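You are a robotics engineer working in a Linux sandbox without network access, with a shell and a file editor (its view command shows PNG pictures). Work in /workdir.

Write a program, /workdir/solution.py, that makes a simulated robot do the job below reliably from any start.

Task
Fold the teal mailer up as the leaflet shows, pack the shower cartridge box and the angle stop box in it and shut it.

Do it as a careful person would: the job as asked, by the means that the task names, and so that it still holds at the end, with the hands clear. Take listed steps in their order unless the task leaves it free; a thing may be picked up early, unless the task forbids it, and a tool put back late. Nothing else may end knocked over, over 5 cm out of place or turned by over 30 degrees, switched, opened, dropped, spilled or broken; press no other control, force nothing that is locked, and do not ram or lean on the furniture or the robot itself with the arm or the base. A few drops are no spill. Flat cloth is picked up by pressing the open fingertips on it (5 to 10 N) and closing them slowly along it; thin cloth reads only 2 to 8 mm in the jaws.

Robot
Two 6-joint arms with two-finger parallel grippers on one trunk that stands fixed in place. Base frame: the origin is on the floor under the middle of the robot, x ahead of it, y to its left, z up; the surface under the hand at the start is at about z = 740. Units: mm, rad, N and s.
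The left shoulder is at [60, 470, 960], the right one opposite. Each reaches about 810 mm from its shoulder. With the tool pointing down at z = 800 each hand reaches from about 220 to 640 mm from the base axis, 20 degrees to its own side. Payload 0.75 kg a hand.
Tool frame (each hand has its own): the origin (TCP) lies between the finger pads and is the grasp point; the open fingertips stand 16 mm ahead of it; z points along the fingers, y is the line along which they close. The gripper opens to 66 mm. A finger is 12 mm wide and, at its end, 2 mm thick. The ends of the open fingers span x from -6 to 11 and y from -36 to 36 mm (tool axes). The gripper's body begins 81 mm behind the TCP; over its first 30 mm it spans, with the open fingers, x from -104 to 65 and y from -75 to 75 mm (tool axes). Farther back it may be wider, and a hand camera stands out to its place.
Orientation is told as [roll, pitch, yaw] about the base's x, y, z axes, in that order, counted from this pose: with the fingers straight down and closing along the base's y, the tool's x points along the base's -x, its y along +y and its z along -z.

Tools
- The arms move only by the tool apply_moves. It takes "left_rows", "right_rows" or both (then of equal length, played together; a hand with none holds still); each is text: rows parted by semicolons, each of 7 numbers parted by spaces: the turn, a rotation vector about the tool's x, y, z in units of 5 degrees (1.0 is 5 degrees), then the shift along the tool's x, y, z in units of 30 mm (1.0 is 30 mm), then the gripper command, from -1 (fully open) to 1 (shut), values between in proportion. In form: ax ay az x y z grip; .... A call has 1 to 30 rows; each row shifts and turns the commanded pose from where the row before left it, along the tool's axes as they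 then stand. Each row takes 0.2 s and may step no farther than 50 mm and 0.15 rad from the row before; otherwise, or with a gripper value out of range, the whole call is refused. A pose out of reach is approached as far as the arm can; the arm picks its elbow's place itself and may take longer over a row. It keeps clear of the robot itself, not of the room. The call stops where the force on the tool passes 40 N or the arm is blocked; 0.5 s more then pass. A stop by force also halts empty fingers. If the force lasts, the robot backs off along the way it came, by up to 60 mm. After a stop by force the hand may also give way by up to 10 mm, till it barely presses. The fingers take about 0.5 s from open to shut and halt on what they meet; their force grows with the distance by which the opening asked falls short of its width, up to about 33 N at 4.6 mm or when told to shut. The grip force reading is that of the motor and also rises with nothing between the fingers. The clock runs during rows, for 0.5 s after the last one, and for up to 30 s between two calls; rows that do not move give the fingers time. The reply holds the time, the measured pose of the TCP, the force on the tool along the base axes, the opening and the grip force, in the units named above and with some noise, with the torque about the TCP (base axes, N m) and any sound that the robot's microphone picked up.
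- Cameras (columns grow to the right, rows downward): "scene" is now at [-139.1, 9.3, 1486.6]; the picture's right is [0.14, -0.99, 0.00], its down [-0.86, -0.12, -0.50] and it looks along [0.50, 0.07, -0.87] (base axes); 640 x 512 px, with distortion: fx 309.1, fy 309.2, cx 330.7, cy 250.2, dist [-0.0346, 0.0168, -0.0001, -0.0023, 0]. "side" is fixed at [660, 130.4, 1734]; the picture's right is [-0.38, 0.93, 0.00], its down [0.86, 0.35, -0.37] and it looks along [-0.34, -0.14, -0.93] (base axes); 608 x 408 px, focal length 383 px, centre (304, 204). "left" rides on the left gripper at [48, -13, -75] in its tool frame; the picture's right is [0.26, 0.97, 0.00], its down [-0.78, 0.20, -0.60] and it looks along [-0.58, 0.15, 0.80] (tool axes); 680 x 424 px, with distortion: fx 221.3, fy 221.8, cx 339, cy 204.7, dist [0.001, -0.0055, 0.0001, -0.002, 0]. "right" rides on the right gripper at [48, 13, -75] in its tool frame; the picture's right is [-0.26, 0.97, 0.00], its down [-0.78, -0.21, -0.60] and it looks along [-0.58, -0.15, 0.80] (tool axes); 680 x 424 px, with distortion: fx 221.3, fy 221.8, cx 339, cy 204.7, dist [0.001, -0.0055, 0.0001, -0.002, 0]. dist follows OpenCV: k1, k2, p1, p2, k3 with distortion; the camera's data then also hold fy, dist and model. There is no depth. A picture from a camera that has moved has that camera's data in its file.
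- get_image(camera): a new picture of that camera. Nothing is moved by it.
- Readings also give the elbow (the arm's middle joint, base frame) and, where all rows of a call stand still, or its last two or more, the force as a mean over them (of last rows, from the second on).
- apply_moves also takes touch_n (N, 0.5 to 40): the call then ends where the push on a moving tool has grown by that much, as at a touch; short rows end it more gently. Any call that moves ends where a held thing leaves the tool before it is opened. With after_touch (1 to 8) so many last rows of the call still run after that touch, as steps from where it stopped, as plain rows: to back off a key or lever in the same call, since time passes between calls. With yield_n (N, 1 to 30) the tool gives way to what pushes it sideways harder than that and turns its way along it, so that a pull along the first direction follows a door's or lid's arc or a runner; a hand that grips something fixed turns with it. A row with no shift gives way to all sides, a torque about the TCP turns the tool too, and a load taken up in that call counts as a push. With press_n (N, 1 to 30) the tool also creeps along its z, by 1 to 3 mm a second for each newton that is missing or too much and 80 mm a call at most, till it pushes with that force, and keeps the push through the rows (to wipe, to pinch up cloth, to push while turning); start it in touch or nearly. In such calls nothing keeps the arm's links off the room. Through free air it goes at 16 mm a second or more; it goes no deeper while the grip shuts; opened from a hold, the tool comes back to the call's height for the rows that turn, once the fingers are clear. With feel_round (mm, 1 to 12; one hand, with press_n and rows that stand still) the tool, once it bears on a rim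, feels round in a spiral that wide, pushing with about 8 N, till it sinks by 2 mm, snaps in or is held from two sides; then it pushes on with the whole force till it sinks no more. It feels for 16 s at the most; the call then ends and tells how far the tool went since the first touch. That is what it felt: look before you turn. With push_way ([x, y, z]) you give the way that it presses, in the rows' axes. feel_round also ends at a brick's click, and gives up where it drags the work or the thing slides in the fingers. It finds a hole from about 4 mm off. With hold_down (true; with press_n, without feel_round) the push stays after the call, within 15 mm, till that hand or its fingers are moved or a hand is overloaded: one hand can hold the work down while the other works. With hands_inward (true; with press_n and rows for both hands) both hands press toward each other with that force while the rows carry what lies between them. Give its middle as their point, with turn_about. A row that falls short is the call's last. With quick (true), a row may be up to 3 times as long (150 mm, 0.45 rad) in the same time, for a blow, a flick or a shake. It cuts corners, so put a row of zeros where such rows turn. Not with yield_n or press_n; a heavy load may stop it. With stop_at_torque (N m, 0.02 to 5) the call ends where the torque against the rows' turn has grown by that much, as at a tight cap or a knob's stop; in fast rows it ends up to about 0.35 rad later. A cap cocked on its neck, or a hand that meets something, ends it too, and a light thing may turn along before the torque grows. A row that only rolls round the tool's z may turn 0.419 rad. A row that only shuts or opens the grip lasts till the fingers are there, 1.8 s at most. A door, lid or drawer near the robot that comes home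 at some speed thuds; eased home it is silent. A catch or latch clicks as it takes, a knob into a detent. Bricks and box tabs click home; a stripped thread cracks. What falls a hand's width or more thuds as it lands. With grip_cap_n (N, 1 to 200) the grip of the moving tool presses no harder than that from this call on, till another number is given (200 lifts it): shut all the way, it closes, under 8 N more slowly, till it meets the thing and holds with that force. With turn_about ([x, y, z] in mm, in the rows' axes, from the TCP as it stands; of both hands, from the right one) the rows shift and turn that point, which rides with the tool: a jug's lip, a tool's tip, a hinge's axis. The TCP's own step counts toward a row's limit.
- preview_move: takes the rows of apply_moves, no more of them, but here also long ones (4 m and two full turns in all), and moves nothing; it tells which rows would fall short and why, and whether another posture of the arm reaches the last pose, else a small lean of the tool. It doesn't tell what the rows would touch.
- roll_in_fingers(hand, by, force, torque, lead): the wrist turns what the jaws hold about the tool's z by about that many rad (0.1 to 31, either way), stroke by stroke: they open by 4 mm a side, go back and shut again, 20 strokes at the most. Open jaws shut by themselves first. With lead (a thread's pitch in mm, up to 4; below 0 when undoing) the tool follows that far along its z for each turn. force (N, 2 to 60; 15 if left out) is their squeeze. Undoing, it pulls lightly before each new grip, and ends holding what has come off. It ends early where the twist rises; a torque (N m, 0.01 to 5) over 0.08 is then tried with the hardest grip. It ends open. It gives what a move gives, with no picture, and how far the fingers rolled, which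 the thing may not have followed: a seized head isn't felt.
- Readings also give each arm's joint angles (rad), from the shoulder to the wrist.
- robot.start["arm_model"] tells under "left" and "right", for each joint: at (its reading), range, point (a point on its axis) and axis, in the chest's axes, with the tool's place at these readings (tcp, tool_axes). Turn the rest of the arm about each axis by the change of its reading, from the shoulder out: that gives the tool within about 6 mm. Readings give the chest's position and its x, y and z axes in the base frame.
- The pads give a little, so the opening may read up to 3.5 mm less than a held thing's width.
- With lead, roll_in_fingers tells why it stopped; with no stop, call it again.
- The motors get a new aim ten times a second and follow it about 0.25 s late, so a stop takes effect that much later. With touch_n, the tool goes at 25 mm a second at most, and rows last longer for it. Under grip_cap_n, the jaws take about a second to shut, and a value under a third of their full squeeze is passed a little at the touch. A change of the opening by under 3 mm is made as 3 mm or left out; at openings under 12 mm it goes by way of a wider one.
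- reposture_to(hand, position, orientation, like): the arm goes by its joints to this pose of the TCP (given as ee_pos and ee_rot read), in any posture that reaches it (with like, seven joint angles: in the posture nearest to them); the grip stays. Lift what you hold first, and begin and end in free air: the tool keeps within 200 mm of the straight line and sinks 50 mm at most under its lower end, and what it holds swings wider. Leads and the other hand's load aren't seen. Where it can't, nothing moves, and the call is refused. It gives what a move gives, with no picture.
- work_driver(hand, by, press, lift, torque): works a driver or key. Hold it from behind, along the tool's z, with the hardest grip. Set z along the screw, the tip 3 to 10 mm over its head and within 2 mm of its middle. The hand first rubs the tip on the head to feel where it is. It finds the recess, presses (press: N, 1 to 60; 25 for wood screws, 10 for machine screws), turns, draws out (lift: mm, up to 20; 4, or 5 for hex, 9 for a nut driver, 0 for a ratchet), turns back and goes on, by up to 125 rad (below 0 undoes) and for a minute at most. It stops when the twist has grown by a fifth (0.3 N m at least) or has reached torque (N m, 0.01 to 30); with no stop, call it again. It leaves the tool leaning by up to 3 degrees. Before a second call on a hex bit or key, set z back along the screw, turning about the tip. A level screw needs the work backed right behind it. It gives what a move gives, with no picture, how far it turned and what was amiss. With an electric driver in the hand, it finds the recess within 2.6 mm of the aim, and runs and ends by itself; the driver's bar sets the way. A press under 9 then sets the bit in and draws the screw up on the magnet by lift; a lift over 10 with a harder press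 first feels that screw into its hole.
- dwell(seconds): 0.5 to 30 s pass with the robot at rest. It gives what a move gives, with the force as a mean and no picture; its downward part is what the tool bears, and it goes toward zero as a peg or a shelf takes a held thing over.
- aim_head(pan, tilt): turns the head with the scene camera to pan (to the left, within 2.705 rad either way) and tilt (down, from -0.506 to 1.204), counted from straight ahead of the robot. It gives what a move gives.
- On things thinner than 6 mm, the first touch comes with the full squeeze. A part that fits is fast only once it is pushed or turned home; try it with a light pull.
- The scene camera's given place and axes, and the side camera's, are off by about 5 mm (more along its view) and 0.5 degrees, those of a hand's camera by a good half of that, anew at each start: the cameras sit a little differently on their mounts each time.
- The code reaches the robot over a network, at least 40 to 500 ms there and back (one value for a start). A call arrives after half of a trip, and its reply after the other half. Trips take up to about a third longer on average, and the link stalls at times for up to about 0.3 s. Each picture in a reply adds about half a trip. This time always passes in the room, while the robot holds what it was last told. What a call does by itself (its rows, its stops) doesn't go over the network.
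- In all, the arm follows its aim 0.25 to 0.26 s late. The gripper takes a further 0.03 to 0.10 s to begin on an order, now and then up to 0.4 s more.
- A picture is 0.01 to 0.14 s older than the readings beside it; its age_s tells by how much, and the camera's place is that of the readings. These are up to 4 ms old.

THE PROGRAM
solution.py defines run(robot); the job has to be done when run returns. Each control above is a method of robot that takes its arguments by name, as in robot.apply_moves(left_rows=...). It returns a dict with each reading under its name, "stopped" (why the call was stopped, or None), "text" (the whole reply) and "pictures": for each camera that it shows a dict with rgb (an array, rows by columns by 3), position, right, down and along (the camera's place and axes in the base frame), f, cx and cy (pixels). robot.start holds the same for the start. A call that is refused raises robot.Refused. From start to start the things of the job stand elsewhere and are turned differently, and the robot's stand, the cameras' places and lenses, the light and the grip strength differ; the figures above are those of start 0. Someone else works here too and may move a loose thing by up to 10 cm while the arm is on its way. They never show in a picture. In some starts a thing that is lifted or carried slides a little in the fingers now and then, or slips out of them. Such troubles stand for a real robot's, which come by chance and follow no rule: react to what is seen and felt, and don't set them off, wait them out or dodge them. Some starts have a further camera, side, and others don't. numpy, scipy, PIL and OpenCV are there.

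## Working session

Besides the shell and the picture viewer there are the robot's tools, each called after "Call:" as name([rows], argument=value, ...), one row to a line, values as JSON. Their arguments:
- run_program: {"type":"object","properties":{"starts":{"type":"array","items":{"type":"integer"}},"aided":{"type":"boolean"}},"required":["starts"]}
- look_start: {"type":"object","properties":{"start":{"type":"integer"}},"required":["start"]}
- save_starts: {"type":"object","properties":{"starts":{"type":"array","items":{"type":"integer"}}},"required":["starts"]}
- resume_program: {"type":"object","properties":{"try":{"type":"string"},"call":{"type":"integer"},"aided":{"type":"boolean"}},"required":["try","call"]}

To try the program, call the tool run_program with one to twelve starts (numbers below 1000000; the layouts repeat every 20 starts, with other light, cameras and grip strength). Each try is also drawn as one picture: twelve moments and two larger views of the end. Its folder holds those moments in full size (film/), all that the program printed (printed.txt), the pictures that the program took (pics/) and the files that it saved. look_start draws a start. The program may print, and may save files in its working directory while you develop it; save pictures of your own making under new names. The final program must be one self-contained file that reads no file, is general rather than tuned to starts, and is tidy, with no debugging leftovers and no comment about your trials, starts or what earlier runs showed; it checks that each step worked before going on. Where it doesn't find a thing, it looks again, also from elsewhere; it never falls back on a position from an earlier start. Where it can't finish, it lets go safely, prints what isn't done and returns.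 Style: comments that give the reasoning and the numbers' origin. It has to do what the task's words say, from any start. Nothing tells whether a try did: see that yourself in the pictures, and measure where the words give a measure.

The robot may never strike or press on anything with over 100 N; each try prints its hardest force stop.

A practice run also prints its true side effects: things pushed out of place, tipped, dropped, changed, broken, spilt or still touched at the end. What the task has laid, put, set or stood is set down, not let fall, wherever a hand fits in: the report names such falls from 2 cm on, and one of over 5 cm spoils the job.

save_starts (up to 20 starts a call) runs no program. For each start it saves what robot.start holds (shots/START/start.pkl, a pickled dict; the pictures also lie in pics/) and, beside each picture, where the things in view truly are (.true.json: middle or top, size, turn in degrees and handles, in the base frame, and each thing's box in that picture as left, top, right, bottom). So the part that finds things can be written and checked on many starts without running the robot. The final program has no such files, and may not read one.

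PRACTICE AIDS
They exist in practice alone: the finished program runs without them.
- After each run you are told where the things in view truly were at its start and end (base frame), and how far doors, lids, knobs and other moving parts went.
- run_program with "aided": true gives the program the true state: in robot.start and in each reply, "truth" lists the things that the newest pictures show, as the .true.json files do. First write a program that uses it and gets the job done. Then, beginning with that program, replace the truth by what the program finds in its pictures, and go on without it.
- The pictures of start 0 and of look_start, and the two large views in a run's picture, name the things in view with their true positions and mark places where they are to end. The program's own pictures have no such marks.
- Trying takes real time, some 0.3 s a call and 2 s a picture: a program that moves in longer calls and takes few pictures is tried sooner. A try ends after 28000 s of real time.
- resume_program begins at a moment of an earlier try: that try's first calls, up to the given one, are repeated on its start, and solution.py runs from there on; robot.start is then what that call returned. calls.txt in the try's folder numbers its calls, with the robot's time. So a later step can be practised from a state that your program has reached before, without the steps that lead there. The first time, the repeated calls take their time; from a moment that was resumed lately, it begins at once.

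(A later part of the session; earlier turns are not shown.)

Call:
run_program(starts=[0,2,3,8,11,17], aided=true)

```text
start 0: the program ran to its end; ended at 600 s after 236 calls; force stops 1, the hardest at 40 N; side effects: return box is still touched; return stop is still touched; picture: runs/055_start0/film.png
truly, at the start (base frame, mm): teal mailer middle [404.0, -1.0, 741.0], turned -122.0 degrees; shower cartridge box middle [502.0, 275.0, 757.0], turned 131.0 degrees; teal mailer inside top [408.0, -3.0, 743.0], turned -122.0 degrees; angle stop box middle [326.0, -323.0, 756.0], turned 99.0 degrees; teal mailer left front ear middle [401.0, 135.0, 741.0], turned to -0.0 degrees (shut 90.0, open 0.0); teal mailer front wall middle [339.0, 41.0, 741.0], turned to 0.0 degrees (shut 90.0, open 0.0); teal mailer left outer wall middle [468.0, 100.0, 741.0], turned to -0.0 degrees (shut 90.0, open 0.0); teal mailer left wall top middle [484.0, 124.0, 741.0], turned to -0.0 degrees (shut 90.0, open 0.0); teal mailer right front ear middle [280.0, -55.0, 741.0], turned to -0.0 degrees (shut 90.0, open 0.0); teal mailer right wall top middle [325.0, -125.0, 741.0], turned to -0.0 degrees (shut 90.0, open 0.0); teal mailer right inner wall middle [310.0, -149.0, 741.0], turned to 0.0 degrees (shut 90.0, open 0.0); teal mailer right outer wall middle [340.0, -101.0, 741.0], turned to -0.0 degrees (shut 90.0, open 0.0); teal mailer left inner wall middle [499.0, 148.0, 741.0], turned to 0.0 degrees (shut 90.0, open 0.0); teal mailer left back ear middle [528.0, 53.0, 741.0], turned to 0.0 degrees (shut 90.0, open 0.0); teal mailer back wall middle [469.0, -42.0, 741.0], turned to -0.0 degrees (shut 90.0, open 0.0); teal mailer right back ear middle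 [408.0, -136.0, 741.0], turned to 0.0 degrees (shut 90.0, open 0.0)
truly, at the end (base frame, mm): teal mailer middle [348.0, 13.0, 741.0], turned -95.0 degrees; shower cartridge box middle [502.0, 275.0, 757.0], turned 131.0 degrees; teal mailer inside top [352.0, 13.0, 743.0], turned -95.0 degrees; angle stop box middle [327.0, -322.0, 756.0], turned 99.0 degrees; teal mailer left front ear middle [318.0, 106.0, 771.0], turned to 91.2 degrees (shut 90.0, open 0.0); teal mailer front wall middle [289.0, 18.0, 766.0], turned to 72.7 degrees (shut 90.0, open 0.0); teal mailer right inner wall middle [333.0, -162.0, 746.0], turned to 9.2 degrees (shut 90.0, open 0.0); teal mailer left outer wall middle [358.0, 132.0, 742.0], turned to 0.0 degrees (shut 90.0, open 0.0); teal mailer left back ear middle [393.0, 104.0, 771.0], turned to 79.1 degrees (shut 90.0, open 0.0); teal mailer right wall top middle [335.0, -134.0, 742.0], turned to 0.1 degrees (shut 90.0, open 0.0); teal mailer back wall middle [406.0, 8.0, 766.0], turned to 73.7 degrees (shut 90.0, open 0.0); teal mailer left wall top middle [360.0, 161.0, 742.0], turned to 0.2 degrees (shut 90.0, open 0.0); teal mailer right outer wall middle [338.0, -105.0, 742.0], turned to 0.0 degrees (shut 90.0, open 0.0); teal mailer right front ear middle [303.0, -73.0, 771.0], turned to 89.3 degrees (shut 90.0, open 0.0); teal mailer left inner wall middle [363.0, 189.0, 742.0], turned to 0.1 degrees (shut 90.0, open 0.0); teal mailer right back ear middle [377.0, -81.0, 771.0], turned to 86.8 degrees (shut 90.0, open 0.0)
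truly, parts that move: teal mailer left front ear turns from 90 (shut) to 0 (open) degrees: -0 at the start, -0.2 to 152.8 on the way, 91.2 at the end; teal mailer front wall turns from 90 (shut) to 0 (open) degrees: 0 at the start, 0 to 134.2 on the way, 72.7 at the end; teal mailer left outer wall turns from 90 (shut) to 0 (open) degrees: -0 at the start, -0 to 2.6 on the way, 0 at the end; teal mailer left wall top turns from 90 (shut) to 0 (open) degrees: -0 at the start, -0 to 0.2 on the way, 0.2 at the end; teal mailer right front ear turns from 90 (shut) to 0 (open) degrees: -0 at the start, -0.2 to 149.3 on the way, 89.3 at the end; teal mailer right wall top turns from 90 (shut) to 0 (open) degrees: -0 at the start, -0 to 13.5 on the way, 0.1 at the end; teal mailer right inner wall turns from 90 (shut) to 0 (open) degrees: 0 at the start, 0 to 29.4 on the way, 9.2 at the end; teal mailer right outer wall turns from 90 (shut) to 0 (open) degrees: -0 at the start, -0.1 to 1.2 on the way, 0 at the end
TROUBLE a hand met something on its way ['fold_box:1318', 'fold_side:1304', 'repeat:1262', 'stand:1292', 'raise_side:1032', 'fly:337', 'fly:683']
#209 folding the left ears in: fel=91 front=72 bel=79 wr=1 (345 6 742 y-94 t0)
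#229 lifting the edge of the right side: front=73 ir=9 (348 13 741 y-95 t0)
END 236 fel=91 front=73 fer=89 ir=9 bel=79 back=74 ber=87 wr=1 lid=1 M=(348 13 741 y-95 t0)

start 2: the program ran to its end; ended at 477 s after 191 calls; force stops 0; side effects: none; picture: runs/055_start2/film.png
truly, at the start (base frame, mm): teal mailer middle [402.0, 60.0, 741.0], turned -75.0 degrees; shower cartridge box middle [311.0, 343.0, 757.0], turned -133.0 degrees; teal mailer inside top [406.0, 61.0, 743.0], turned -75.0 degrees; angle stop box middle [256.0, -370.0, 756.0], turned 118.0 degrees; teal mailer right front ear middle [357.0, -67.0, 741.0], turned to -0.0 degrees (shut 90.0, open 0.0); teal mailer right wall top middle [439.0, -83.0, 741.0], turned to -0.0 degrees (shut 90.0, open 0.0); teal mailer right outer wall middle [432.0, -55.0, 741.0], turned to -0.0 degrees (shut 90.0, open 0.0); teal mailer right inner wall middle [446.0, -110.0, 741.0], turned to 0.0 degrees (shut 90.0, open 0.0); teal mailer front wall middle [328.0, 41.0, 741.0], turned to 0.0 degrees (shut 90.0, open 0.0); teal mailer left front ear middle [301.0, 150.0, 741.0], turned to -0.0 degrees (shut 90.0, open 0.0); teal mailer right back ear middle [503.0, -29.0, 741.0], turned to 0.0 degrees (shut 90.0, open 0.0); teal mailer left outer wall middle [372.0, 175.0, 741.0], turned to -0.0 degrees (shut 90.0, open 0.0); teal mailer left wall top middle [365.0, 203.0, 741.0], turned to -0.0 degrees (shut 90.0, open 0.0); teal mailer left inner wall middle [358.0, 231.0, 741.0], turned to 0.0 degrees (shut 90.0, open 0.0); teal mailer left back ear middle [447.0, 188.0, 741.0], turned to 0.0 degrees (shut 90.0, open 0.0); teal mailer back wall middle [477.0, 80.0, 741.0], turned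 to -0.0 degrees (shut 90.0, open 0.0)
truly, at the end (base frame, mm): teal mailer middle [339.0, -2.0, 742.0], turned -89.0 degrees; shower cartridge box middle [311.0, 343.0, 757.0], turned -133.0 degrees; teal mailer inside top [343.0, -2.0, 743.0], turned -89.0 degrees; angle stop box middle [256.0, -370.0, 756.0], turned 118.0 degrees; teal mailer right wall top middle [343.0, -150.0, 742.0], turned to -0.0 degrees (shut 90.0, open 0.0); teal mailer right outer wall middle [342.0, -121.0, 742.0], turned to 0.0 degrees (shut 90.0, open 0.0); teal mailer left wall top middle [336.0, 146.0, 742.0], turned to -0.0 degrees (shut 90.0, open 0.0); teal mailer right inner wall middle [343.0, -178.0, 742.0], turned to 0.0 degrees (shut 90.0, open 0.0); teal mailer left outer wall middle [337.0, 117.0, 742.0], turned to 0.0 degrees (shut 90.0, open 0.0); teal mailer left inner wall middle [335.0, 174.0, 742.0], turned to 0.0 degrees (shut 90.0, open 0.0); teal mailer right front ear middle [266.0, -116.0, 742.0], turned to 0.0 degrees (shut 90.0, open 0.0); teal mailer left front ear middle [261.0, 108.0, 742.0], turned to 0.0 degrees (shut 90.0, open 0.0); teal mailer left back ear middle [412.0, 112.0, 742.0], turned to 0.0 degrees (shut 90.0, open 0.0); teal mailer right back ear middle [418.0, -113.0, 742.0], turned to 0.0 degrees (shut 90.0, open 0.0); teal mailer front wall middle [263.0, -4.0, 742.0], turned to 0.0 degrees (shut 90.0, open 0.0); teal mailer back wall middle [417.0, 0.0, 742.0], turned to -0.0 degrees (shut 90.0, open 0.0)
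truly, parts that move: teal mailer right front ear turns from 90 (shut) to 0 (open) degrees: -0 at the start, -0 to -0 on the way, 0 at the end; teal mailer right wall top turns from 90 (shut) to 0 (open) degrees: -0 at the start, -0 to -0 on the way, -0 at the end; teal mailer right outer wall turns from 90 (shut) to 0 (open) degrees: -0 at the start, -0 to -0 on the way, 0 at the end; teal mailer right inner wall turns from 90 (shut) to 0 (open) degrees: 0 at the start, 0 to 0 on the way, 0 at the end; teal mailer front wall turns from 90 (shut) to 0 (open) degrees: 0 at the start, 0 to 10.1 on the way, 0 at the end; teal mailer left front ear turns from 90 (shut) to 0 (open) degrees: -0 at the start, -0 to -0 on the way, 0 at the end; teal mailer right back ear turns from 90 (shut) to 0 (open) degrees: 0 at the start, 0 to 0 on the way, 0 at the end; teal mailer left outer wall turns from 90 (shut) to 0 (open) degrees: -0 at the start, -0 to -0 on the way, 0 at the end
TROUBLE lifting the front wall ['fold_box:1310', 'repeat:1266']
#171 lifting the front wall: M=(340 M=(340 -3 742 y-89 t0)
#191 lifting the front wall: M=(339 -2 M=(339 -2 742 y-89 t0)
END 191 M=(339 -2 742 y-89 t0)

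start 3: the program ran to its end; ended at 771 s after 308 calls; force stops 0; side effects: none; picture: runs/055_start3/film.png
truly, at the start (base frame, mm): teal mailer middle [358.0, -99.0, 741.0], turned 19.0 degrees; shower cartridge box middle [346.0, 382.0, 757.0], turned 163.0 degrees; teal mailer inside top [357.0, -95.0, 743.0], turned 19.0 degrees; angle stop box middle [437.0, -299.0, 756.0], turned 116.0 degrees; teal mailer front wall middle [384.0, -171.0, 741.0], turned to 0.0 degrees (shut 90.0, open 0.0); teal mailer left front ear middle [278.0, -208.0, 741.0], turned to -0.0 degrees (shut 90.0, open 0.0); teal mailer lid middle [307.0, 45.0, 741.0], turned to -0.0 degrees (shut 90.0, open 0.0); teal mailer tuck flap middle [283.0, 112.0, 741.0], turned to -0.0 degrees (shut 90.0, open 0.0); teal mailer left outer wall middle [246.0, -139.0, 741.0], turned to -0.0 degrees (shut 90.0, open 0.0); teal mailer right front ear middle [489.0, -133.0, 741.0], turned to -0.0 degrees (shut 90.0, open 0.0); teal mailer left wall top middle [219.0, -148.0, 741.0], turned to -0.0 degrees (shut 90.0, open 0.0); teal mailer left lid wing middle [212.0, 12.0, 741.0], turned to 0.0 degrees (shut 90.0, open 0.0); teal mailer back wall middle [332.0, -26.0, 741.0], turned to -0.0 degrees (shut 90.0, open 0.0); teal mailer right lid wing middle [401.0, 79.0, 741.0], turned to 0.0 degrees (shut 90.0, open 0.0); teal mailer left inner wall middle [192.0, -158.0, 741.0], turned to 0.0 degrees (shut 90.0, open 0.0); teal mailer right outer wall middle [470.0, -59.0, 741.0], turned to -0.0 degrees (shut 90.0, open 0.0)
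truly, at the end (base frame, mm): teal mailer middle [347.0, -2.0, 742.0], turned -77.0 degrees; shower cartridge box middle [346.0, 382.0, 757.0], turned 163.0 degrees; teal mailer inside top [351.0, -1.0, 743.0], turned -77.0 degrees; angle stop box middle [437.0, -299.0, 756.0], turned 116.0 degrees; teal mailer left lid wing middle [422.0, 117.0, 831.0], turned to 1.1 degrees (shut 90.0, open 0.0); teal mailer right front ear middle [332.0, -100.0, 770.0], turned to 84.4 degrees (shut 90.0, open 0.0); teal mailer left back ear middle [385.0, 121.0, 762.0], turned to -1.6 degrees (shut 90.0, open 0.0); teal mailer right lid wing middle [466.0, -79.0, 832.0], turned to 1.4 degrees (shut 90.0, open 0.0); teal mailer right back ear middle [409.0, -80.0, 773.0], turned to 90.4 degrees (shut 90.0, open 0.0); teal mailer right wall top middle [380.0, -147.0, 742.0], turned to 0.4 degrees (shut 90.0, open 0.0); teal mailer right outer wall middle [373.0, -118.0, 741.0], turned to -0.0 degrees (shut 90.0, open 0.0); teal mailer left front ear middle [266.0, 95.0, 765.0], turned to -1.4 degrees (shut 90.0, open 0.0); teal mailer left wall top middle [315.0, 142.0, 742.0], turned to 1.0 degrees (shut 90.0, open 0.0); teal mailer left outer wall middle [321.0, 114.0, 741.0], turned to -0.0 degrees (shut 90.0, open 0.0); teal mailer right inner wall middle [386.0, -174.0, 742.0], turned to 0.1 degrees (shut 90.0, open 0.0); teal mailer left inner wall middle [309.0, 169.0, 742.0], turned to 0.7 degrees (shut 90.0, open 0.0)
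truly, parts that move: teal mailer front wall turns from 90 (shut) to 0 (open) degrees: 0 at the start, 0 to 137.7 on the way, 75.8 at the end; teal mailer left front ear turns from 90 (shut) to 0 (open) degrees: -0 at the start, -6.4 to -0 on the way, -1.4 at the end; teal mailer lid turns from 90 (shut) to 0 (open) degrees: -0 at the start, -2 to 5.7 on the way, 0.4 at the end; teal mailer tuck flap turns from 90 (shut) to 0 (open) degrees: -0 at the start, -1.4 to -0 on the way, -1.3 at the end; teal mailer left outer wall turns from 90 (shut) to 0 (open) degrees: -0 at the start, -0 to 2.8 on the way, -0 at the end; teal mailer right front ear turns from 90 (shut) to 0 (open) degrees: -0 at the start, -6.4 to 141.8 on the way, 84.4 at the end; teal mailer left wall top turns from 90 (shut) to 0 (open) degrees: -0 at the start, -0 to 3.1 on the way, 1 at the end; teal mailer left lid wing turns from 90 (shut) to 0 (open) degrees: 0 at the start, 0 to 1.2 on the way, 1.1 at the end
TROUBLE folding the left ears in ['fold_box:1316', 'repeat:1266']
#282 folding the left ears in: back=66 (356 -2 742 y-81 t0)
#308 folding the left ears in: back=58 (347 -2 742 y-77 t0)
END 308 front=76 fel=-1 tuck=-1 fer=84 rl=1 wl=1 back=58 wr=1 il=1 bel=-2 ber=90 M=(347 -2 742 y-77 t0)

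start 8: the program ran to its end; ended at 743 s after 250 calls; force stops 0; side effects: none; picture: runs/055_start8/film.png
truly, at the start (base frame, mm): teal mailer middle [367.0, -35.0, 741.0], turned -109.0 degrees; shower cartridge box middle [486.0, 309.0, 757.0], turned -95.0 degrees; teal mailer inside top [370.0, -36.0, 743.0], turned -109.0 degrees; angle stop box middle [446.0, -330.0, 756.0], turned -8.0 degrees; teal mailer left inner wall middle [424.0, 132.0, 741.0], turned to 0.0 degrees (shut 90.0, open 0.0); teal mailer left wall top middle [415.0, 105.0, 741.0], turned to -0.0 degrees (shut 90.0, open 0.0); teal mailer left outer wall middle [406.0, 78.0, 741.0], turned to -0.0 degrees (shut 90.0, open 0.0); teal mailer left front ear middle [332.0, 96.0, 741.0], turned to -0.0 degrees (shut 90.0, open 0.0); teal mailer left back ear middle [475.0, 47.0, 741.0], turned to 0.0 degrees (shut 90.0, open 0.0); teal mailer right outer wall middle [328.0, -147.0, 741.0], turned to -0.0 degrees (shut 90.0, open 0.0); teal mailer right wall top middle [318.0, -174.0, 741.0], turned to -0.0 degrees (shut 90.0, open 0.0); teal mailer right inner wall middle [309.0, -201.0, 741.0], turned to 0.0 degrees (shut 90.0, open 0.0); teal mailer front wall middle [294.0, -9.0, 741.0], turned to 0.0 degrees (shut 90.0, open 0.0); teal mailer right front ear middle [258.0, -116.0, 741.0], turned to -0.0 degrees (shut 90.0, open 0.0); teal mailer right back ear middle [401.0, -165.0, 741.0], turned to 0.0 degrees (shut 90.0, open 0.0); teal mailer left lid wing middle [544.0, 10.0, 741.0], turned to 0.0 degrees (shut 90.0, open 0.0)
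truly, at the end (base frame, mm): teal mailer middle [356.0, 2.0, 742.0], turned -79.0 degrees; shower cartridge box middle [486.0, 309.0, 757.0], turned -95.0 degrees; teal mailer inside top [360.0, 3.0, 743.0], turned -79.0 degrees; angle stop box middle [446.0, -330.0, 756.0], turned -8.0 degrees; teal mailer left lid wing middle [436.0, 119.0, 831.0], turned to 1.3 degrees (shut 90.0, open 0.0); teal mailer right front ear middle [338.0, -96.0, 771.0], turned to 83.7 degrees (shut 90.0, open 0.0); teal mailer left back ear middle [398.0, 124.0, 762.0], turned to -2.0 degrees (shut 90.0, open 0.0); teal mailer left front ear middle [277.0, 101.0, 765.0], turned to -1.3 degrees (shut 90.0, open 0.0); teal mailer left wall top middle [328.0, 147.0, 742.0], turned to 0.1 degrees (shut 90.0, open 0.0); teal mailer left outer wall middle [334.0, 119.0, 742.0], turned to 0.2 degrees (shut 90.0, open 0.0); teal mailer right back ear middle [416.0, -79.0, 773.0], turned to 87.4 degrees (shut 90.0, open 0.0); teal mailer right lid wing middle [474.0, -77.0, 831.0], turned to 1.4 degrees (shut 90.0, open 0.0); teal mailer left inner wall middle [323.0, 175.0, 742.0], turned to 0.0 degrees (shut 90.0, open 0.0); teal mailer right wall top middle [384.0, -143.0, 742.0], turned to 0.2 degrees (shut 90.0, open 0.0); teal mailer right outer wall middle [379.0, -115.0, 741.0], turned to -0.0 degrees (shut 90.0, open 0.0); teal mailer right inner wall middle [389.0, -171.0, 742.0], turned to 0.1 degrees (shut 90.0, open 0.0)
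truly, parts that move: teal mailer left inner wall turns from 90 (shut) to 0 (open) degrees: 0 at the start, 0 to 0.1 on the way, 0 at the end; teal mailer left wall top turns from 90 (shut) to 0 (open) degrees: -0 at the start, -0 to 0.2 on the way, 0.1 at the end; teal mailer left outer wall turns from 90 (shut) to 0 (open) degrees: -0 at the start, -0 to 2.5 on the way, 0.2 at the end; teal mailer left front ear turns from 90 (shut) to 0 (open) degrees: -0 at the start, -5.7 to -0 on the way, -1.3 at the end; teal mailer left back ear turns from 90 (shut) to 0 (open) degrees: 0 at the start, -13.1 to 22.4 on the way, -2 at the end; teal mailer right outer wall turns from 90 (shut) to 0 (open) degrees: -0 at the start, -0 to 1 on the way, -0 at the end; teal mailer right wall top turns from 90 (shut) to 0 (open) degrees: -0 at the start, -0 to 0.2 on the way, 0.2 at the end; teal mailer right inner wall turns from 90 (shut) to 0 (open) degrees: 0 at the start, 0 to 0.1 on the way, 0.1 at the end
TROUBLE folding the left ears in ['fold_box:1316', 'repeat:1266']
#226 folding the left ears in: bel=-2 front=74 wl=1 back=66 (365 2 742 y-83 t0)
#250 folding the left ears in: back=61 lid=1 (356 2 742 y-79 t0)
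END 250 fel=-1 bel=-2 front=74 fer=84 ber=87 wl=1 wr=1 back=61 lid=1 M=(356 2 742 y-79 t0)

start 11: the program ran to its end; ended at 822 s after 370 calls; force stops 0; side effects: none; picture: runs/055_start11/film.png
truly, at the start (base frame, mm): teal mailer middle [326.0, -75.0, 741.0], turned -74.0 degrees; shower cartridge box middle [273.0, 240.0, 757.0], turned -54.0 degrees; teal mailer inside top [329.0, -73.0, 743.0], turned -74.0 degrees; angle stop box middle [273.0, -314.0, 756.0], turned -64.0 degrees; teal mailer left back ear middle [367.0, 54.0, 741.0], turned to 0.0 degrees (shut 90.0, open 0.0); teal mailer left wall top middle [284.0, 67.0, 741.0], turned to -0.0 degrees (shut 90.0, open 0.0); teal mailer left inner wall middle [277.0, 94.0, 741.0], turned to 0.0 degrees (shut 90.0, open 0.0); teal mailer left outer wall middle [292.0, 40.0, 741.0], turned to -0.0 degrees (shut 90.0, open 0.0); teal mailer left lid wing middle [445.0, 64.0, 741.0], turned to 0.0 degrees (shut 90.0, open 0.0); teal mailer left front ear middle [222.0, 12.0, 741.0], turned to -0.0 degrees (shut 90.0, open 0.0); teal mailer back wall middle [400.0, -53.0, 741.0], turned to -0.0 degrees (shut 90.0, open 0.0); teal mailer lid middle [472.0, -32.0, 741.0], turned to -0.0 degrees (shut 90.0, open 0.0); teal mailer right inner wall middle [375.0, -243.0, 741.0], turned to 0.0 degrees (shut 90.0, open 0.0); teal mailer right wall top middle [367.0, -217.0, 741.0], turned to -0.0 degrees (shut 90.0, open 0.0); teal mailer right front ear middle [284.0, -203.0, 741.0], turned to -0.0 degrees (shut 90.0, open 0.0); teal mailer right outer wall middle [359.0, -189.0, 741.0], turned to -0.0 degrees (shut 90.0, open 0.0)
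truly, at the end (base frame, mm): teal mailer middle [358.0, 0.0, 741.0], turned -90.0 degrees; shower cartridge box middle [273.0, 240.0, 757.0], turned -54.0 degrees; teal mailer inside top [362.0, 0.0, 743.0], turned -90.0 degrees; angle stop box middle [273.0, -314.0, 756.0], turned -64.0 degrees; teal mailer right inner wall middle [358.0, -103.0, 804.0], turned to 67.5 degrees (shut 90.0, open 0.0); teal mailer right lid wing middle [430.0, -101.0, 841.0], turned to 1.4 degrees (shut 90.0, open 0.0); teal mailer right wall top middle [358.0, -123.0, 787.0], turned to 22.2 degrees (shut 90.0, open 0.0); teal mailer left lid wing middle [430.0, 100.0, 841.0], turned to -0.0 degrees (shut 90.0, open 0.0); teal mailer right front ear middle [325.0, -91.0, 769.0], turned to 86.4 degrees (shut 90.0, open 0.0); teal mailer left front ear middle [325.0, 92.0, 769.0], turned to 84.0 degrees (shut 90.0, open 0.0); teal mailer right outer wall middle [358.0, -108.0, 763.0], turned to 55.6 degrees (shut 90.0, open 0.0); teal mailer right back ear middle [392.0, -91.0, 770.0], turned to 87.5 degrees (shut 90.0, open 0.0); teal mailer left back ear middle [393.0, 95.0, 769.0], turned to 76.3 degrees (shut 90.0, open 0.0); teal mailer left wall top middle [358.0, 148.0, 742.0], turned to 0.1 degrees (shut 90.0, open 0.0); teal mailer left outer wall middle [358.0, 119.0, 742.0], turned to 0.9 degrees (shut 90.0, open 0.0); teal mailer left inner wall middle [358.0, 176.0, 743.0], turned to 0.0 degrees (shut 90.0, open 0.0)
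truly, parts that move: teal mailer left back ear turns from 90 (shut) to 0 (open) degrees: 0 at the start, -0.7 to 143.6 on the way, 76.3 at the end; teal mailer left wall top turns from 90 (shut) to 0 (open) degrees: -0 at the start, -0 to 0.1 on the way, 0.1 at the end; teal mailer left inner wall turns from 90 (shut) to 0 (open) degrees: 0 at the start, 0 to 0 on the way, 0 at the end; teal mailer left outer wall turns from 90 (shut) to 0 (open) degrees: -0 at the start, -0 to 2.6 on the way, 0.9 at the end; teal mailer left lid wing turns from 90 (shut) to 0 (open) degrees: 0 at the start, -0.3 to 0.4 on the way, -0 at the end; teal mailer left front ear turns from 90 (shut) to 0 (open) degrees: -0 at the start, -3.7 to 151.3 on the way, 84 at the end; teal mailer back wall turns from 90 (shut) to 0 (open) degrees: -0 at the start, -0 to 89.1 on the way, 85.6 at the end; teal mailer lid turns from 90 (shut) to 0 (open) degrees: -0 at the start, -0.7 to 6.7 on the way, -0.7 at the end
TROUBLE rolling the right inner wall in ['fold_box:1318', 'fold_side:1305', 'repeat:1266']
#337 rolling the right inner wall in: bel=80 fel=83 back=87 ir=67 rr=26 front=88 (358 6 741 y-91 t0)
#370 rolling the right inner wall in: bel=76 fel=84 back=86 ir=68 rr=22 front=82 (358 0 741 y-90 t0)
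END 370 bel=76 ol=1 fel=84 back=86 lid=-1 ir=68 rr=22 fer=86 or=56 ber=88 front=82 wr=1 M=(358 0 741 y-90 t0)

start 17: the program ran to its end; ended at 1588 s after 621 calls; force stops 0; side effects: none; picture: runs/055_start17/film.png
truly, at the start (base frame, mm): teal mailer middle [425.0, -11.0, 741.0], turned 143.0 degrees; shower cartridge box middle [545.0, 338.0, 757.0], turned 106.0 degrees; teal mailer inside top [423.0, -14.0, 743.0], turned 143.0 degrees; angle stop box middle [374.0, -317.0, 756.0], turned 60.0 degrees; teal mailer lid middle [334.0, -133.0, 741.0], turned to -0.0 degrees (shut 90.0, open 0.0); teal mailer tuck flap middle [292.0, -191.0, 741.0], turned to -0.0 degrees (shut 90.0, open 0.0); teal mailer back wall middle [379.0, -73.0, 741.0], turned to -0.0 degrees (shut 90.0, open 0.0); teal mailer right lid wing middle [253.0, -74.0, 741.0], turned to 0.0 degrees (shut 90.0, open 0.0); teal mailer left lid wing middle [414.0, -194.0, 741.0], turned to 0.0 degrees (shut 90.0, open 0.0); teal mailer right back ear middle [290.0, -5.0, 741.0], turned to 0.0 degrees (shut 90.0, open 0.0); teal mailer left back ear middle [470.0, -139.0, 741.0], turned to 0.0 degrees (shut 90.0, open 0.0); teal mailer right outer wall middle [330.0, 60.0, 741.0], turned to -0.0 degrees (shut 90.0, open 0.0); teal mailer right wall top middle [307.0, 77.0, 741.0], turned to -0.0 degrees (shut 90.0, open 0.0); teal mailer right front ear middle [380.0, 117.0, 741.0], turned to -0.0 degrees (shut 90.0, open 0.0); teal mailer right inner wall middle [284.0, 94.0, 741.0], turned to 0.0 degrees (shut 90.0, open 0.0); teal mailer left outer wall middle [521.0, -82.0, 741.0], turned to -0.0 degrees (shut 90.0, open 0.0)
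truly, at the end (base frame, mm): teal mailer middle [353.0, -18.0, 741.0], turned -89.0 degrees; shower cartridge box middle [355.0, 15.0, 760.0], turned 91.0 degrees; teal mailer inside top [357.0, -18.0, 743.0], turned -89.0 degrees; angle stop box middle [350.0, -65.0, 759.0], turned -179.0 degrees; teal mailer right wall top middle [354.0, -108.0, 792.0], turned to 93.9 degrees (shut 90.0, open 0.0); turned post middle [380.0, -585.0, 805.0], turned -90.0 degrees; teal mailer right outer wall middle [354.0, -112.0, 767.0], turned to 89.5 degrees (shut 90.0, open 0.0); teal mailer right front ear middle [325.0, -109.0, 766.0], turned to 89.4 degrees (shut 90.0, open 0.0); teal mailer right inner wall middle [354.0, -105.0, 767.0], turned to 85.3 degrees (shut 90.0, open 0.0); teal mailer right lid wing middle [355.0, -100.0, 772.0], turned to 91.0 degrees (shut 90.0, open 0.0); teal mailer right back ear middle [383.0, -108.0, 765.0], turned to 89.4 degrees (shut 90.0, open 0.0); teal mailer left wall top middle [352.0, 72.0, 792.0], turned to 94.8 degrees (shut 90.0, open 0.0); teal mailer left outer wall middle [352.0, 75.0, 767.0], turned to 89.5 degrees (shut 90.0, open 0.0); teal mailer left front ear middle [322.0, 71.0, 766.0], turned to 89.4 degrees (shut 90.0, open 0.0); ball finial middle [260.0, -590.0, 762.0], turned -90.0 degrees; teal mailer left inner wall middle [352.0, 68.0, 767.0], turned to 84.4 degrees (shut 90.0, open 0.0)
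truly, parts that move: teal mailer lid turns from 90 (shut) to 0 (open) degrees: -0 at the start, -4.1 to 91.5 on the way, 91.5 at the end; teal mailer tuck flap turns from 90 (shut) to 0 (open) degrees: -0 at the start, -18.5 to 106.6 on the way, 88 at the end; teal mailer back wall turns from 90 (shut) to 0 (open) degrees: -0 at the start, -0 to 91.5 on the way, 90.9 at the end; teal mailer right lid wing turns from 90 (shut) to 0 (open) degrees: 0 at the start, 0 to 152.2 on the way, 91 at the end; teal mailer left lid wing turns from 90 (shut) to 0 (open) degrees: 0 at the start, -2.8 to 152.5 on the way, 88.7 at the end; teal mailer right back ear turns from 90 (shut) to 0 (open) degrees: 0 at the start, -1.1 to 138.1 on the way, 89.4 at the end; teal mailer left back ear turns from 90 (shut) to 0 (open) degrees: 0 at the start, -3.2 to 134.8 on the way, 89.4 at the end; teal mailer right outer wall turns from 90 (shut) to 0 (open) degrees: -0 at the start, -0.1 to 94.7 on the way, 89.5 at the end
#595 leading the tuck flap in: lid=76 tuck=98 back=89 front=89 (353 -18 741 y-89 t0)
#620 pressing the lid shut: lid=92 tuck=88 back=91 (353 -18 741 y-89 t0)
END 621 lid=92 tuck=88 back=91 wr=91 wl=89 ber=89 bel=89 or=90 rr=94 fer=89 ir=85 ol=90 front=89 fel=89 rl=95 il=84 M=(353 -18 741 y-89 t0)
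```

```bash
cd /workdir; grep -v "see#" runs/055_start3/log.txt | cut -c1-230 | sed -n '/raising the back wall/,$p' | head -70
```

```text
== #209 raising the back wall: lid=1 tuck=-1 back=81 wr=2 bel=-1 ber=-1 (369 -3 742 y-89 t0)
#215 ear 32 r[123.7  12.   29.4] e[ 3.9  5.5 -0.9] F[-1  4 -5] l[-113.1  -14.4    4. ] e[0.9 0.6 1. ] F[-1 -2 22] w29.9 ber=13
#216 ear 78 r[101.    5.   29.3] e[ 2.6  5.  -0. ] F[ 4 -2  2] w46.8 l[-113.   -14.3    4. ] e[1.  0.7 1. ] F[ 0  0 20] w29.9 ber=70 M=(368 -3 742 y-89 t0)
#217 ear 125 r[72.2  0.7 24.7] e[-0.7  0.7 -0.3] F[ 4 -3  2] w51.5 l[-112.9  -14.3    4. ] e[1.1 0.7 1. ] F[ 0 -1 20] w29.9 back=74 ber=133
#218 ear r[115.3   1.1  30. ] e[ 0.2  1.1 -0.3] F[-3  3 -3] ber=69
#221 ear 39 r[118.2  -2.9  28.8] e[ 0.9 -1.  -1.2] F[ 3 -4  2] l[-113.   -14.2    4. ] e[1.  0.8 1. ] F[ 0  0 21] w29.9 fer=38 M=(369 -3 742 y-89 t0)
#222 ear 95 r[90.3  2.1 26.9] e[ 1.3  2.1 -0.5] F[ 4 -3  2] w41.8 l[-112.9  -14.     4. ] e[1.1 1.  1. ] F[-1  1 20] w29.9 fer=96 or=-1 ber=96 M=(370 -2 742 y-88 t0)
#223 ear 150 r[64.6  3.  19.7] e[ 2.   3.6 -1.4] F[ 4 -2  3] l[-112.9  -14.2    4. ] e[1.1 0.8 1. ] F[ 0  1 21] w29.9 front=76 fer=140 back=72 or=0 ber=149 M=(370 -2 741 y-88 t0)
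#224 held r[62.5  2.9 19.3] e[-0.   3.5 -1.9] F[ 2 -1  1] fer=142 ber=151
#225 ear r[116.5   1.1  28.5] e[ 1.4  1.1 -1.4] F[-2  3 -4] fer=84 wr=1 ber=90 M=(370 -2 742 y-88 t0)
== #233 folding the right ears in: front=76 fer=84 back=72 wr=1 ber=90 (370 -2 742 y-88 t0)
#240 ear 32 l[-121.8   15.9   32.3] e[-2.   4.8  0.5] F[ 1  4 -3] r[114.  -14.2   4. ] e[-0.   0.8  1. ] F[ 1  0 22] w29.9 bel=9
#241 ear 78 l[-103.6   12.4   35.2] e[-5.2 12.4  1.8] F[-5  0  2] w54.4 r[114.  -14.3   4.1] e[-0.   0.7  1.1] F[ 0  0 22] w29.9 or=1 bel=22 M=(370 -2 743 y-88 t1)
#242 ear 125 l[-73.7   7.1  31.8] e[-0.7  7.1  2.9] F[-4 -2  2] w60.1 r[113.9 -14.4   4.1] e[-0.1  0.6  1.1] F[ 0 -1 21] w29.9 back=92 or=0 bel=8 M=(365 -3 742 y-86 t0)
#243 ear l[-114.8    5.3   33.7] e[0.3 0.7 0.9] F[-1 -4  2] M=(360 -2 742 y-83 t0)
#246 ear 39 l[-118.8   -3.8   31.3] e[-1.5  1.  -0.1] F[-2 -3  2] r[114.1 -14.    4. ] e[0.1 1.  1. ] F[ 0  0 23] w29.9 bel=-5
#247 ear 95 l[-88.1   0.1  31.8] e[0.9 0.1 1.5] F[-3 -3  4] w48.6 r[114.1 -14.1   4. ] e[0.1 0.9 1. ] F[ 0  0 21] w29.9 back=69 bel=-4 M=(360 -2 741 y-83 t0)
#248 ear 150 l[-62.1  -2.3  24.4] e[0.5 0.3 1.5] F[-3 -2  3] r[114.  -14.2   4. ] e[-0.   0.8  1. ] F[ 0  0 21] w29.9 back=54
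#249 held l[-61.3  -2.   23.5] e[1.2 0.6 0.6] F[-3 -2  2] bel=-5
#250 ear l[-115.1   -0.9   31.6] e[-0.   1.2 -0. ] F[ 2  4 -3] bel=-2 M=(360 -2 742 y-83 t0)
== #258 folding the left ears in: back=54 bel=-2 (360 -2 742 y-83 t0)
#264 ear 32 l[-121.    23.9   32.8] e[-1.3  3.2  0.2] F[ 1  4 -4] r[113.2 -14.6   4. ] e[-0.8  0.4  1. ] F[ 1 -2 23] w29.9 lid=0 back=62 bel=5
#265 ear 78 l[-100.8   11.5   41.7] e[-2.4  6.3  2.4] F[-4  0  2] r[113.1 -14.6   4.1] e[-0.9  0.4  1.1] F[ 0  1 22] w29.9 
#266 ear 125 l[-75.4  12.2  37.1] e[-2.5  6.4  2.8] F[-4 -1  4] r[113.  -14.7   4.1] e[-1.   0.3  1.1] F[ 1  1 22] w29.9 back=93 bel=2 M=(360 -3 741 y-83 t0)
#267 ear l[-115.1   15.2   36.2] e[-0.   0.3  0.7] F[0 0 2] M=(356 -2 742 y-81 t0)
#270 ear 39 l[-116.8   -5.5   31.4] e[ 0.5 -0.7 -0.1] F[-2 -3  2] r[113.2 -14.5   4.1] e[-0.8  0.5  1.1] F[ 0 -2 22] w29.9 
#271 ear 95 l[-87.2  -0.2  31.9] e[ 1.7 -0.2  1.5] F[-2 -3  1] w47.5 r[113.  -14.    4.1] e[-1.   1.   1.1] F[ 0  1 21] w29.9 back=79 bel=0
#272 ear 150 l[-61.3  -3.2  24.1] e[ 1.3 -0.5  1.2] F[-3 -2  2] r[112.9 -14.1   4.1] e[-1.1  0.9  1.1] F[ 0  1 23] w29.9 back=66 bel=-3
#273 held l[-59.1  -3.4  24.2] e[ 3.5 -0.8  1.3] F[ 0 -1  1] 
#274 ear l[-114.4   -2.3   31.6] e[ 0.7 -0.1 -0. ] F[ 3  3 -4] bel=-2
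== #282 folding the left ears in: back=66 (356 -2 742 y-81 t0)
#290 ear 32 l[-121.1   18.3   33. ] e[-1.4  4.1  0.5] F[ 1  4 -4] r[111.7 -15.    3.9] e[-2.3  0.   0.9] F[ 0  0 23] w29.9 bel=9
#291 ear 78 l[-102.9   11.    37.6] e[-4.6 11.   1.9] F[-5  1  3] w63.4 r[110.6 -15.6   4. ] e[-3.4 -0.6  1. ] F[ 0  0 21] w29.9 or=1 bel=13 M=(356 -2 743 y-81 t1)
#292 ear 125 l[-73.9   7.1  33.2] e[-1.   7.1  2.3] F[-5  0  4] r[110.6 -15.8   4. ] e[-3.4 -0.8  1. ] F[ 1 -1 22] w29.9 back=93 or=0 bel=2 M=(352 -3 742 y-80 t0)
#293 ear l[-115.3    7.5   34.5] e[-0.2 -0.4  0.4] F[1 0 2] M=(347 -2 742 y-77 t0)
#296 ear 39 l[-117.3   -6.4   31.1] e[-0.  -1.3 -0.5] F[-2 -3  1] r[111.1 -16.3   4.1] e[-2.9 -1.3  1.1] F[ 0 -1 22] w29.9 bel=-3
#297 ear 95 l[-87.2  -1.4  31.6] e[ 1.8 -1.4  1. ] F[-3 -2  2] w47.9 r[110.6 -15.9   4. ] e[-3.4 -0.9  1. ] F[ 0  0 22] w29.9 back=72 bel=-1
#298 ear 150 l[-61.5  -0.9  25.8] e[1.1 1.9 2.8] F[-4 -2  5] r[110.5 -15.9   4. ] e[-3.5 -0.9  1. ] F[ 1  0 22] w29.9 back=58 bel=-4 M=(347 -2 741 y-77 t0)
#299 held l[-59.2  -1.1  25.8] e[3.4 1.7 2.8] F[-3 -1  3] 
#300 ear l[-113.8   -3.1   31.5] e[ 1.3 -0.6 -0.2] F[ 3  2 -4] bel=-2 M=(347 -2 742 y-77 t0)
== #308 folding the left ears in: back=58 (347 -2 742 y-77 t0)
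```

```bash
cd /workdir; grep -v "see#" runs/055_start2/log.txt | cut -c1-260 | head -50; echo; grep -h "pinch" runs/055_start{0,3,8,11,17}/log.txt | cut -c1-260
```

```text
== #38 cal: M=(402 60 741 y-75 t0) M=(402 60 741 y-75 t0)
   moved 44 teal mailer [402.0, 60.0, 741.0] [357.0, -18.0, 741.0] -75.0 -75.0
#44 drag [-52.6 -74.6   0. ] 0 l[ 66.8 -30.7   2.8] e[-1.1  3.4 -0.2] F[-7  0  7] M=(357 -18 741 y-75 t0)
== #50 placing the blank: M=(357 -19 742 M=(357 -19 742 y-75 t0)
   moved 55 teal mailer [357.0, -19.0, 741.0] [356.0, -2.0, 742.0] -75.0 -88.0
#55 drag [-7.3  5.3  0. ] -15 l[-193.1   50.     2. ] e[ 0.9  0.2 -1. ] F[-3 -7  8] r[150.4 -58.8   4.1] e[1.4 1.  1.1] F[1 5 2] M=(356 -2 742 y-88 t0)
== #60 placing the blank: M=(356 -2 y-88 M=(356 -2 742 y-88 t0)
#65 drag [-7.8 -1.2  0. ] 0 l[ 0.6 33.5  3.1] e[-0.7 -0.7  0.1] F[3 6 3] M=(347 -3 741 y-88 t0)
== #70 placing the blank: M=(346 -3 M=(346 -3 742 y-88 t0)
#81 pinch w56.2/56.6 F19 | 10:front=10 M=(345 -3 741 y-88 t0) w-1 20:front=0 M=(345 -3 742 y-88 t0) w-11 
== #90 lifting the front wall: M=(345 M=(345 -3 742 y-88 t0)
#100 pinch w50.8/56.6 F14 | 10:front=9 M=(344 -3 742 y-88 t0) w-6 20:front=0 M=(343 -3 742 y-88 t0) w-12 
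== #109 lifting the front wall: M=(343 M=(343 -3 742 y-88 t0)
#119 pinch w51.1/56.6 F17 | 10:front=9 M=(342 -3 742 y-88 t0) w-5 20:front=0 M=(342 -3 742 y-89 t0) w-12 
== #128 lifting the front wall: M=(342 y-89 M=(342 -3 742 y-89 t0)
#140 pinch w50.0/56.6 F16 | 10:front=8 M=(341 -3 742 y-89 t0) w-7 20:front=0 w-10 
== #149 lifting the front wall: M=(341 M=(341 -3 742 y-89 t0)
#162 pinch w51.8/56.6 F18 | 10:front=9 M=(340 -3 742 y-89 t0) w-5 20:front=0 w-11 
== #171 lifting the front wall: M=(340 M=(340 -3 742 y-89 t0)
#182 pinch w51.1/56.6 F16 | 10:front=9 M=(340 -2 742 y-89 t0) w-6 20:front=0 M=(339 -2 742 y-89 t0) w-12 
== #191 lifting the front wall: M=(339 -2 M=(339 -2 742 y-89 t0)

#69 pinch w55.4/56.6 F19 | 10:front=10 M=(347 3 741 y-93 t0) w-1 20:front=20 w-2 30:front=30 w-2 40:front=36 M=(348 3 741 y-93 t0) w-7 front=14 M=(349 4 742 y-92 t0)
#91 pinch w51.0/53.6 F16 | 23:front=24 M=(348 4 742 y-93 t0) w-3 33:front=32 M=(348 4 741 y-93 t0) w-5 42:front=40 w-5 51:front=48 w-5 60:front=57 w-4 front=26 M=(351 7 742 y-92 t0)
#222 pinch w58.1/57.9 F18 | 9:rr=5 ir=5 M=(345 5 742 y-94 t0) w0 18:rr=9 ir=10 w0 27:rr=14 ir=15 w-1 36:fer=106 rr=7 ir=29 w-5 front=73 fer=89 rr=0 ir=9 M=(348 13 741 y-95 t0)
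#89 pinch w54.4/56.6 F18 | 10:front=10 M=(357 -6 741 y-89 t0) w-2 20:front=19 w-2 30:front=30 w-2 40:front=36 M=(357 -5 741 y-89 t0) w-7 front=14 M=(359 -5 742 y-89 t0)
#112 pinch w58.3/53.6 F18 | 24:front=24 M=(359 -4 741 y-89 t0) w5 33:front=34 w4 42:front=44 w3 51:front=53 M=(360 -4 741 y-89 t0) w-0 60:front=59 w-4 front=27 M=(366 -1 742 y-89 t0)
#60 pinch w55.0/56.6 F18 | 10:front=10 M=(360 -1 741 y-89 t0) w-2 20:front=20 w-2 30:front=29 M=(361 -1 741 y-90 t0) w-4 40:front=10 M=(362 0 742 y-90 t0) w-10 M=(364 1 742 y-90 t0)
#82 pinch w57.6/54.7 F17 | 20:front=22 M=(364 2 741 y-90 t0) w3 30:front=32 w2 40:front=43 w2 50:front=51 w-1 60:front=56 M=(366 2 741 y-90 t0) w-4 front=26 M=(372 5 742 y-90 t0)
#76 pinch w57.2/56.6 F19 | 10:front=10 M=(352 0 741 y-90 t0) w0 20:front=21 w0 30:front=31 w-0 40:front=13 M=(352 1 742 y-90 t0) w-14 
#98 pinch w55.2/53.9 F22 | 23:front=24 M=(352 1 741 y-90 t0) w1 32:front=33 M=(353 1 741 y-90 t0) w1 41:front=43 w1 51:or=1 front=47 M=(357 2 741 y-90 t0) w-4 60:front=56 w-4 front=24 M=(360 4 742 y-90 t0)
#238 pinch w56.8/57.9 F17 | 9:ir=4 rr=4 w-1 18:ir=9 rr=9 w-2 27:ir=14 rr=13 w-2 36:bel=84 ir=31 rr=5 fer=98 M=(356 6 742 y-90 t0) w-5 ir=9 rr=0 fer=86 ber=87 M=(357 12 742 y-90 t0)
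#98 pinch w56.2/56.6 F20 | 10:front=10 M=(348 -3 741 y-91 t0) w-0 20:front=20 w-1 30:front=30 w-1 40:front=38 w-4 front=15 M=(352 -1 742 y-91 t0)
#120 pinch w50.0/53.3 F17 | 24:front=24 M=(351 0 742 y-91 t0) w-3 33:front=33 M=(351 0 741 y-91 t0) w-3 42:front=42 w-3 51:front=48 M=(352 0 741 y-91 t0) w-5 60:front=57 w-5 front=27 M=(354 1 742 y-91 t0)
#253 pinch w57.0/57.9 F17 | 9:rr=5 ir=5 M=(349 1 742 y-94 t0) w-1 18:rr=9 ir=10 w-1 27:rr=13 ir=14 w-3 36:rr=7 fer=95 ir=28 front=74 fel=90 M=(346 3 742 y-92 t0) w-7 rr=0 fer=92 ir=9 M=(348 7 741 y-93 t0)
#325 pinch w57.9/57.9 F19 | 9:ol=0 rl=5 il=5 M=(349 7 742 y-93 t0) w-0 18:rl=9 il=10 w-0 27:rl=13 il=15 w-1 36:or=90 fel=93 rl=0 il=3 M=(349 5 742 y-93 t0) w-13 fel=91 M=(351 -4 741 y-91 t0)
#345 pinch w57.4/57.9 F18 | 9:rl=4 il=8 M=(351 -3 742 y-91 t0) w-0 18:rl=8 il=14 w-1 27:rl=12 il=18 w-4 36:rl=3 il=34 M=(352 -4 742 y-92 t0) w-9 ol=1 rl=0 il=13 M=(353 -8 741 y-91 t0)
```

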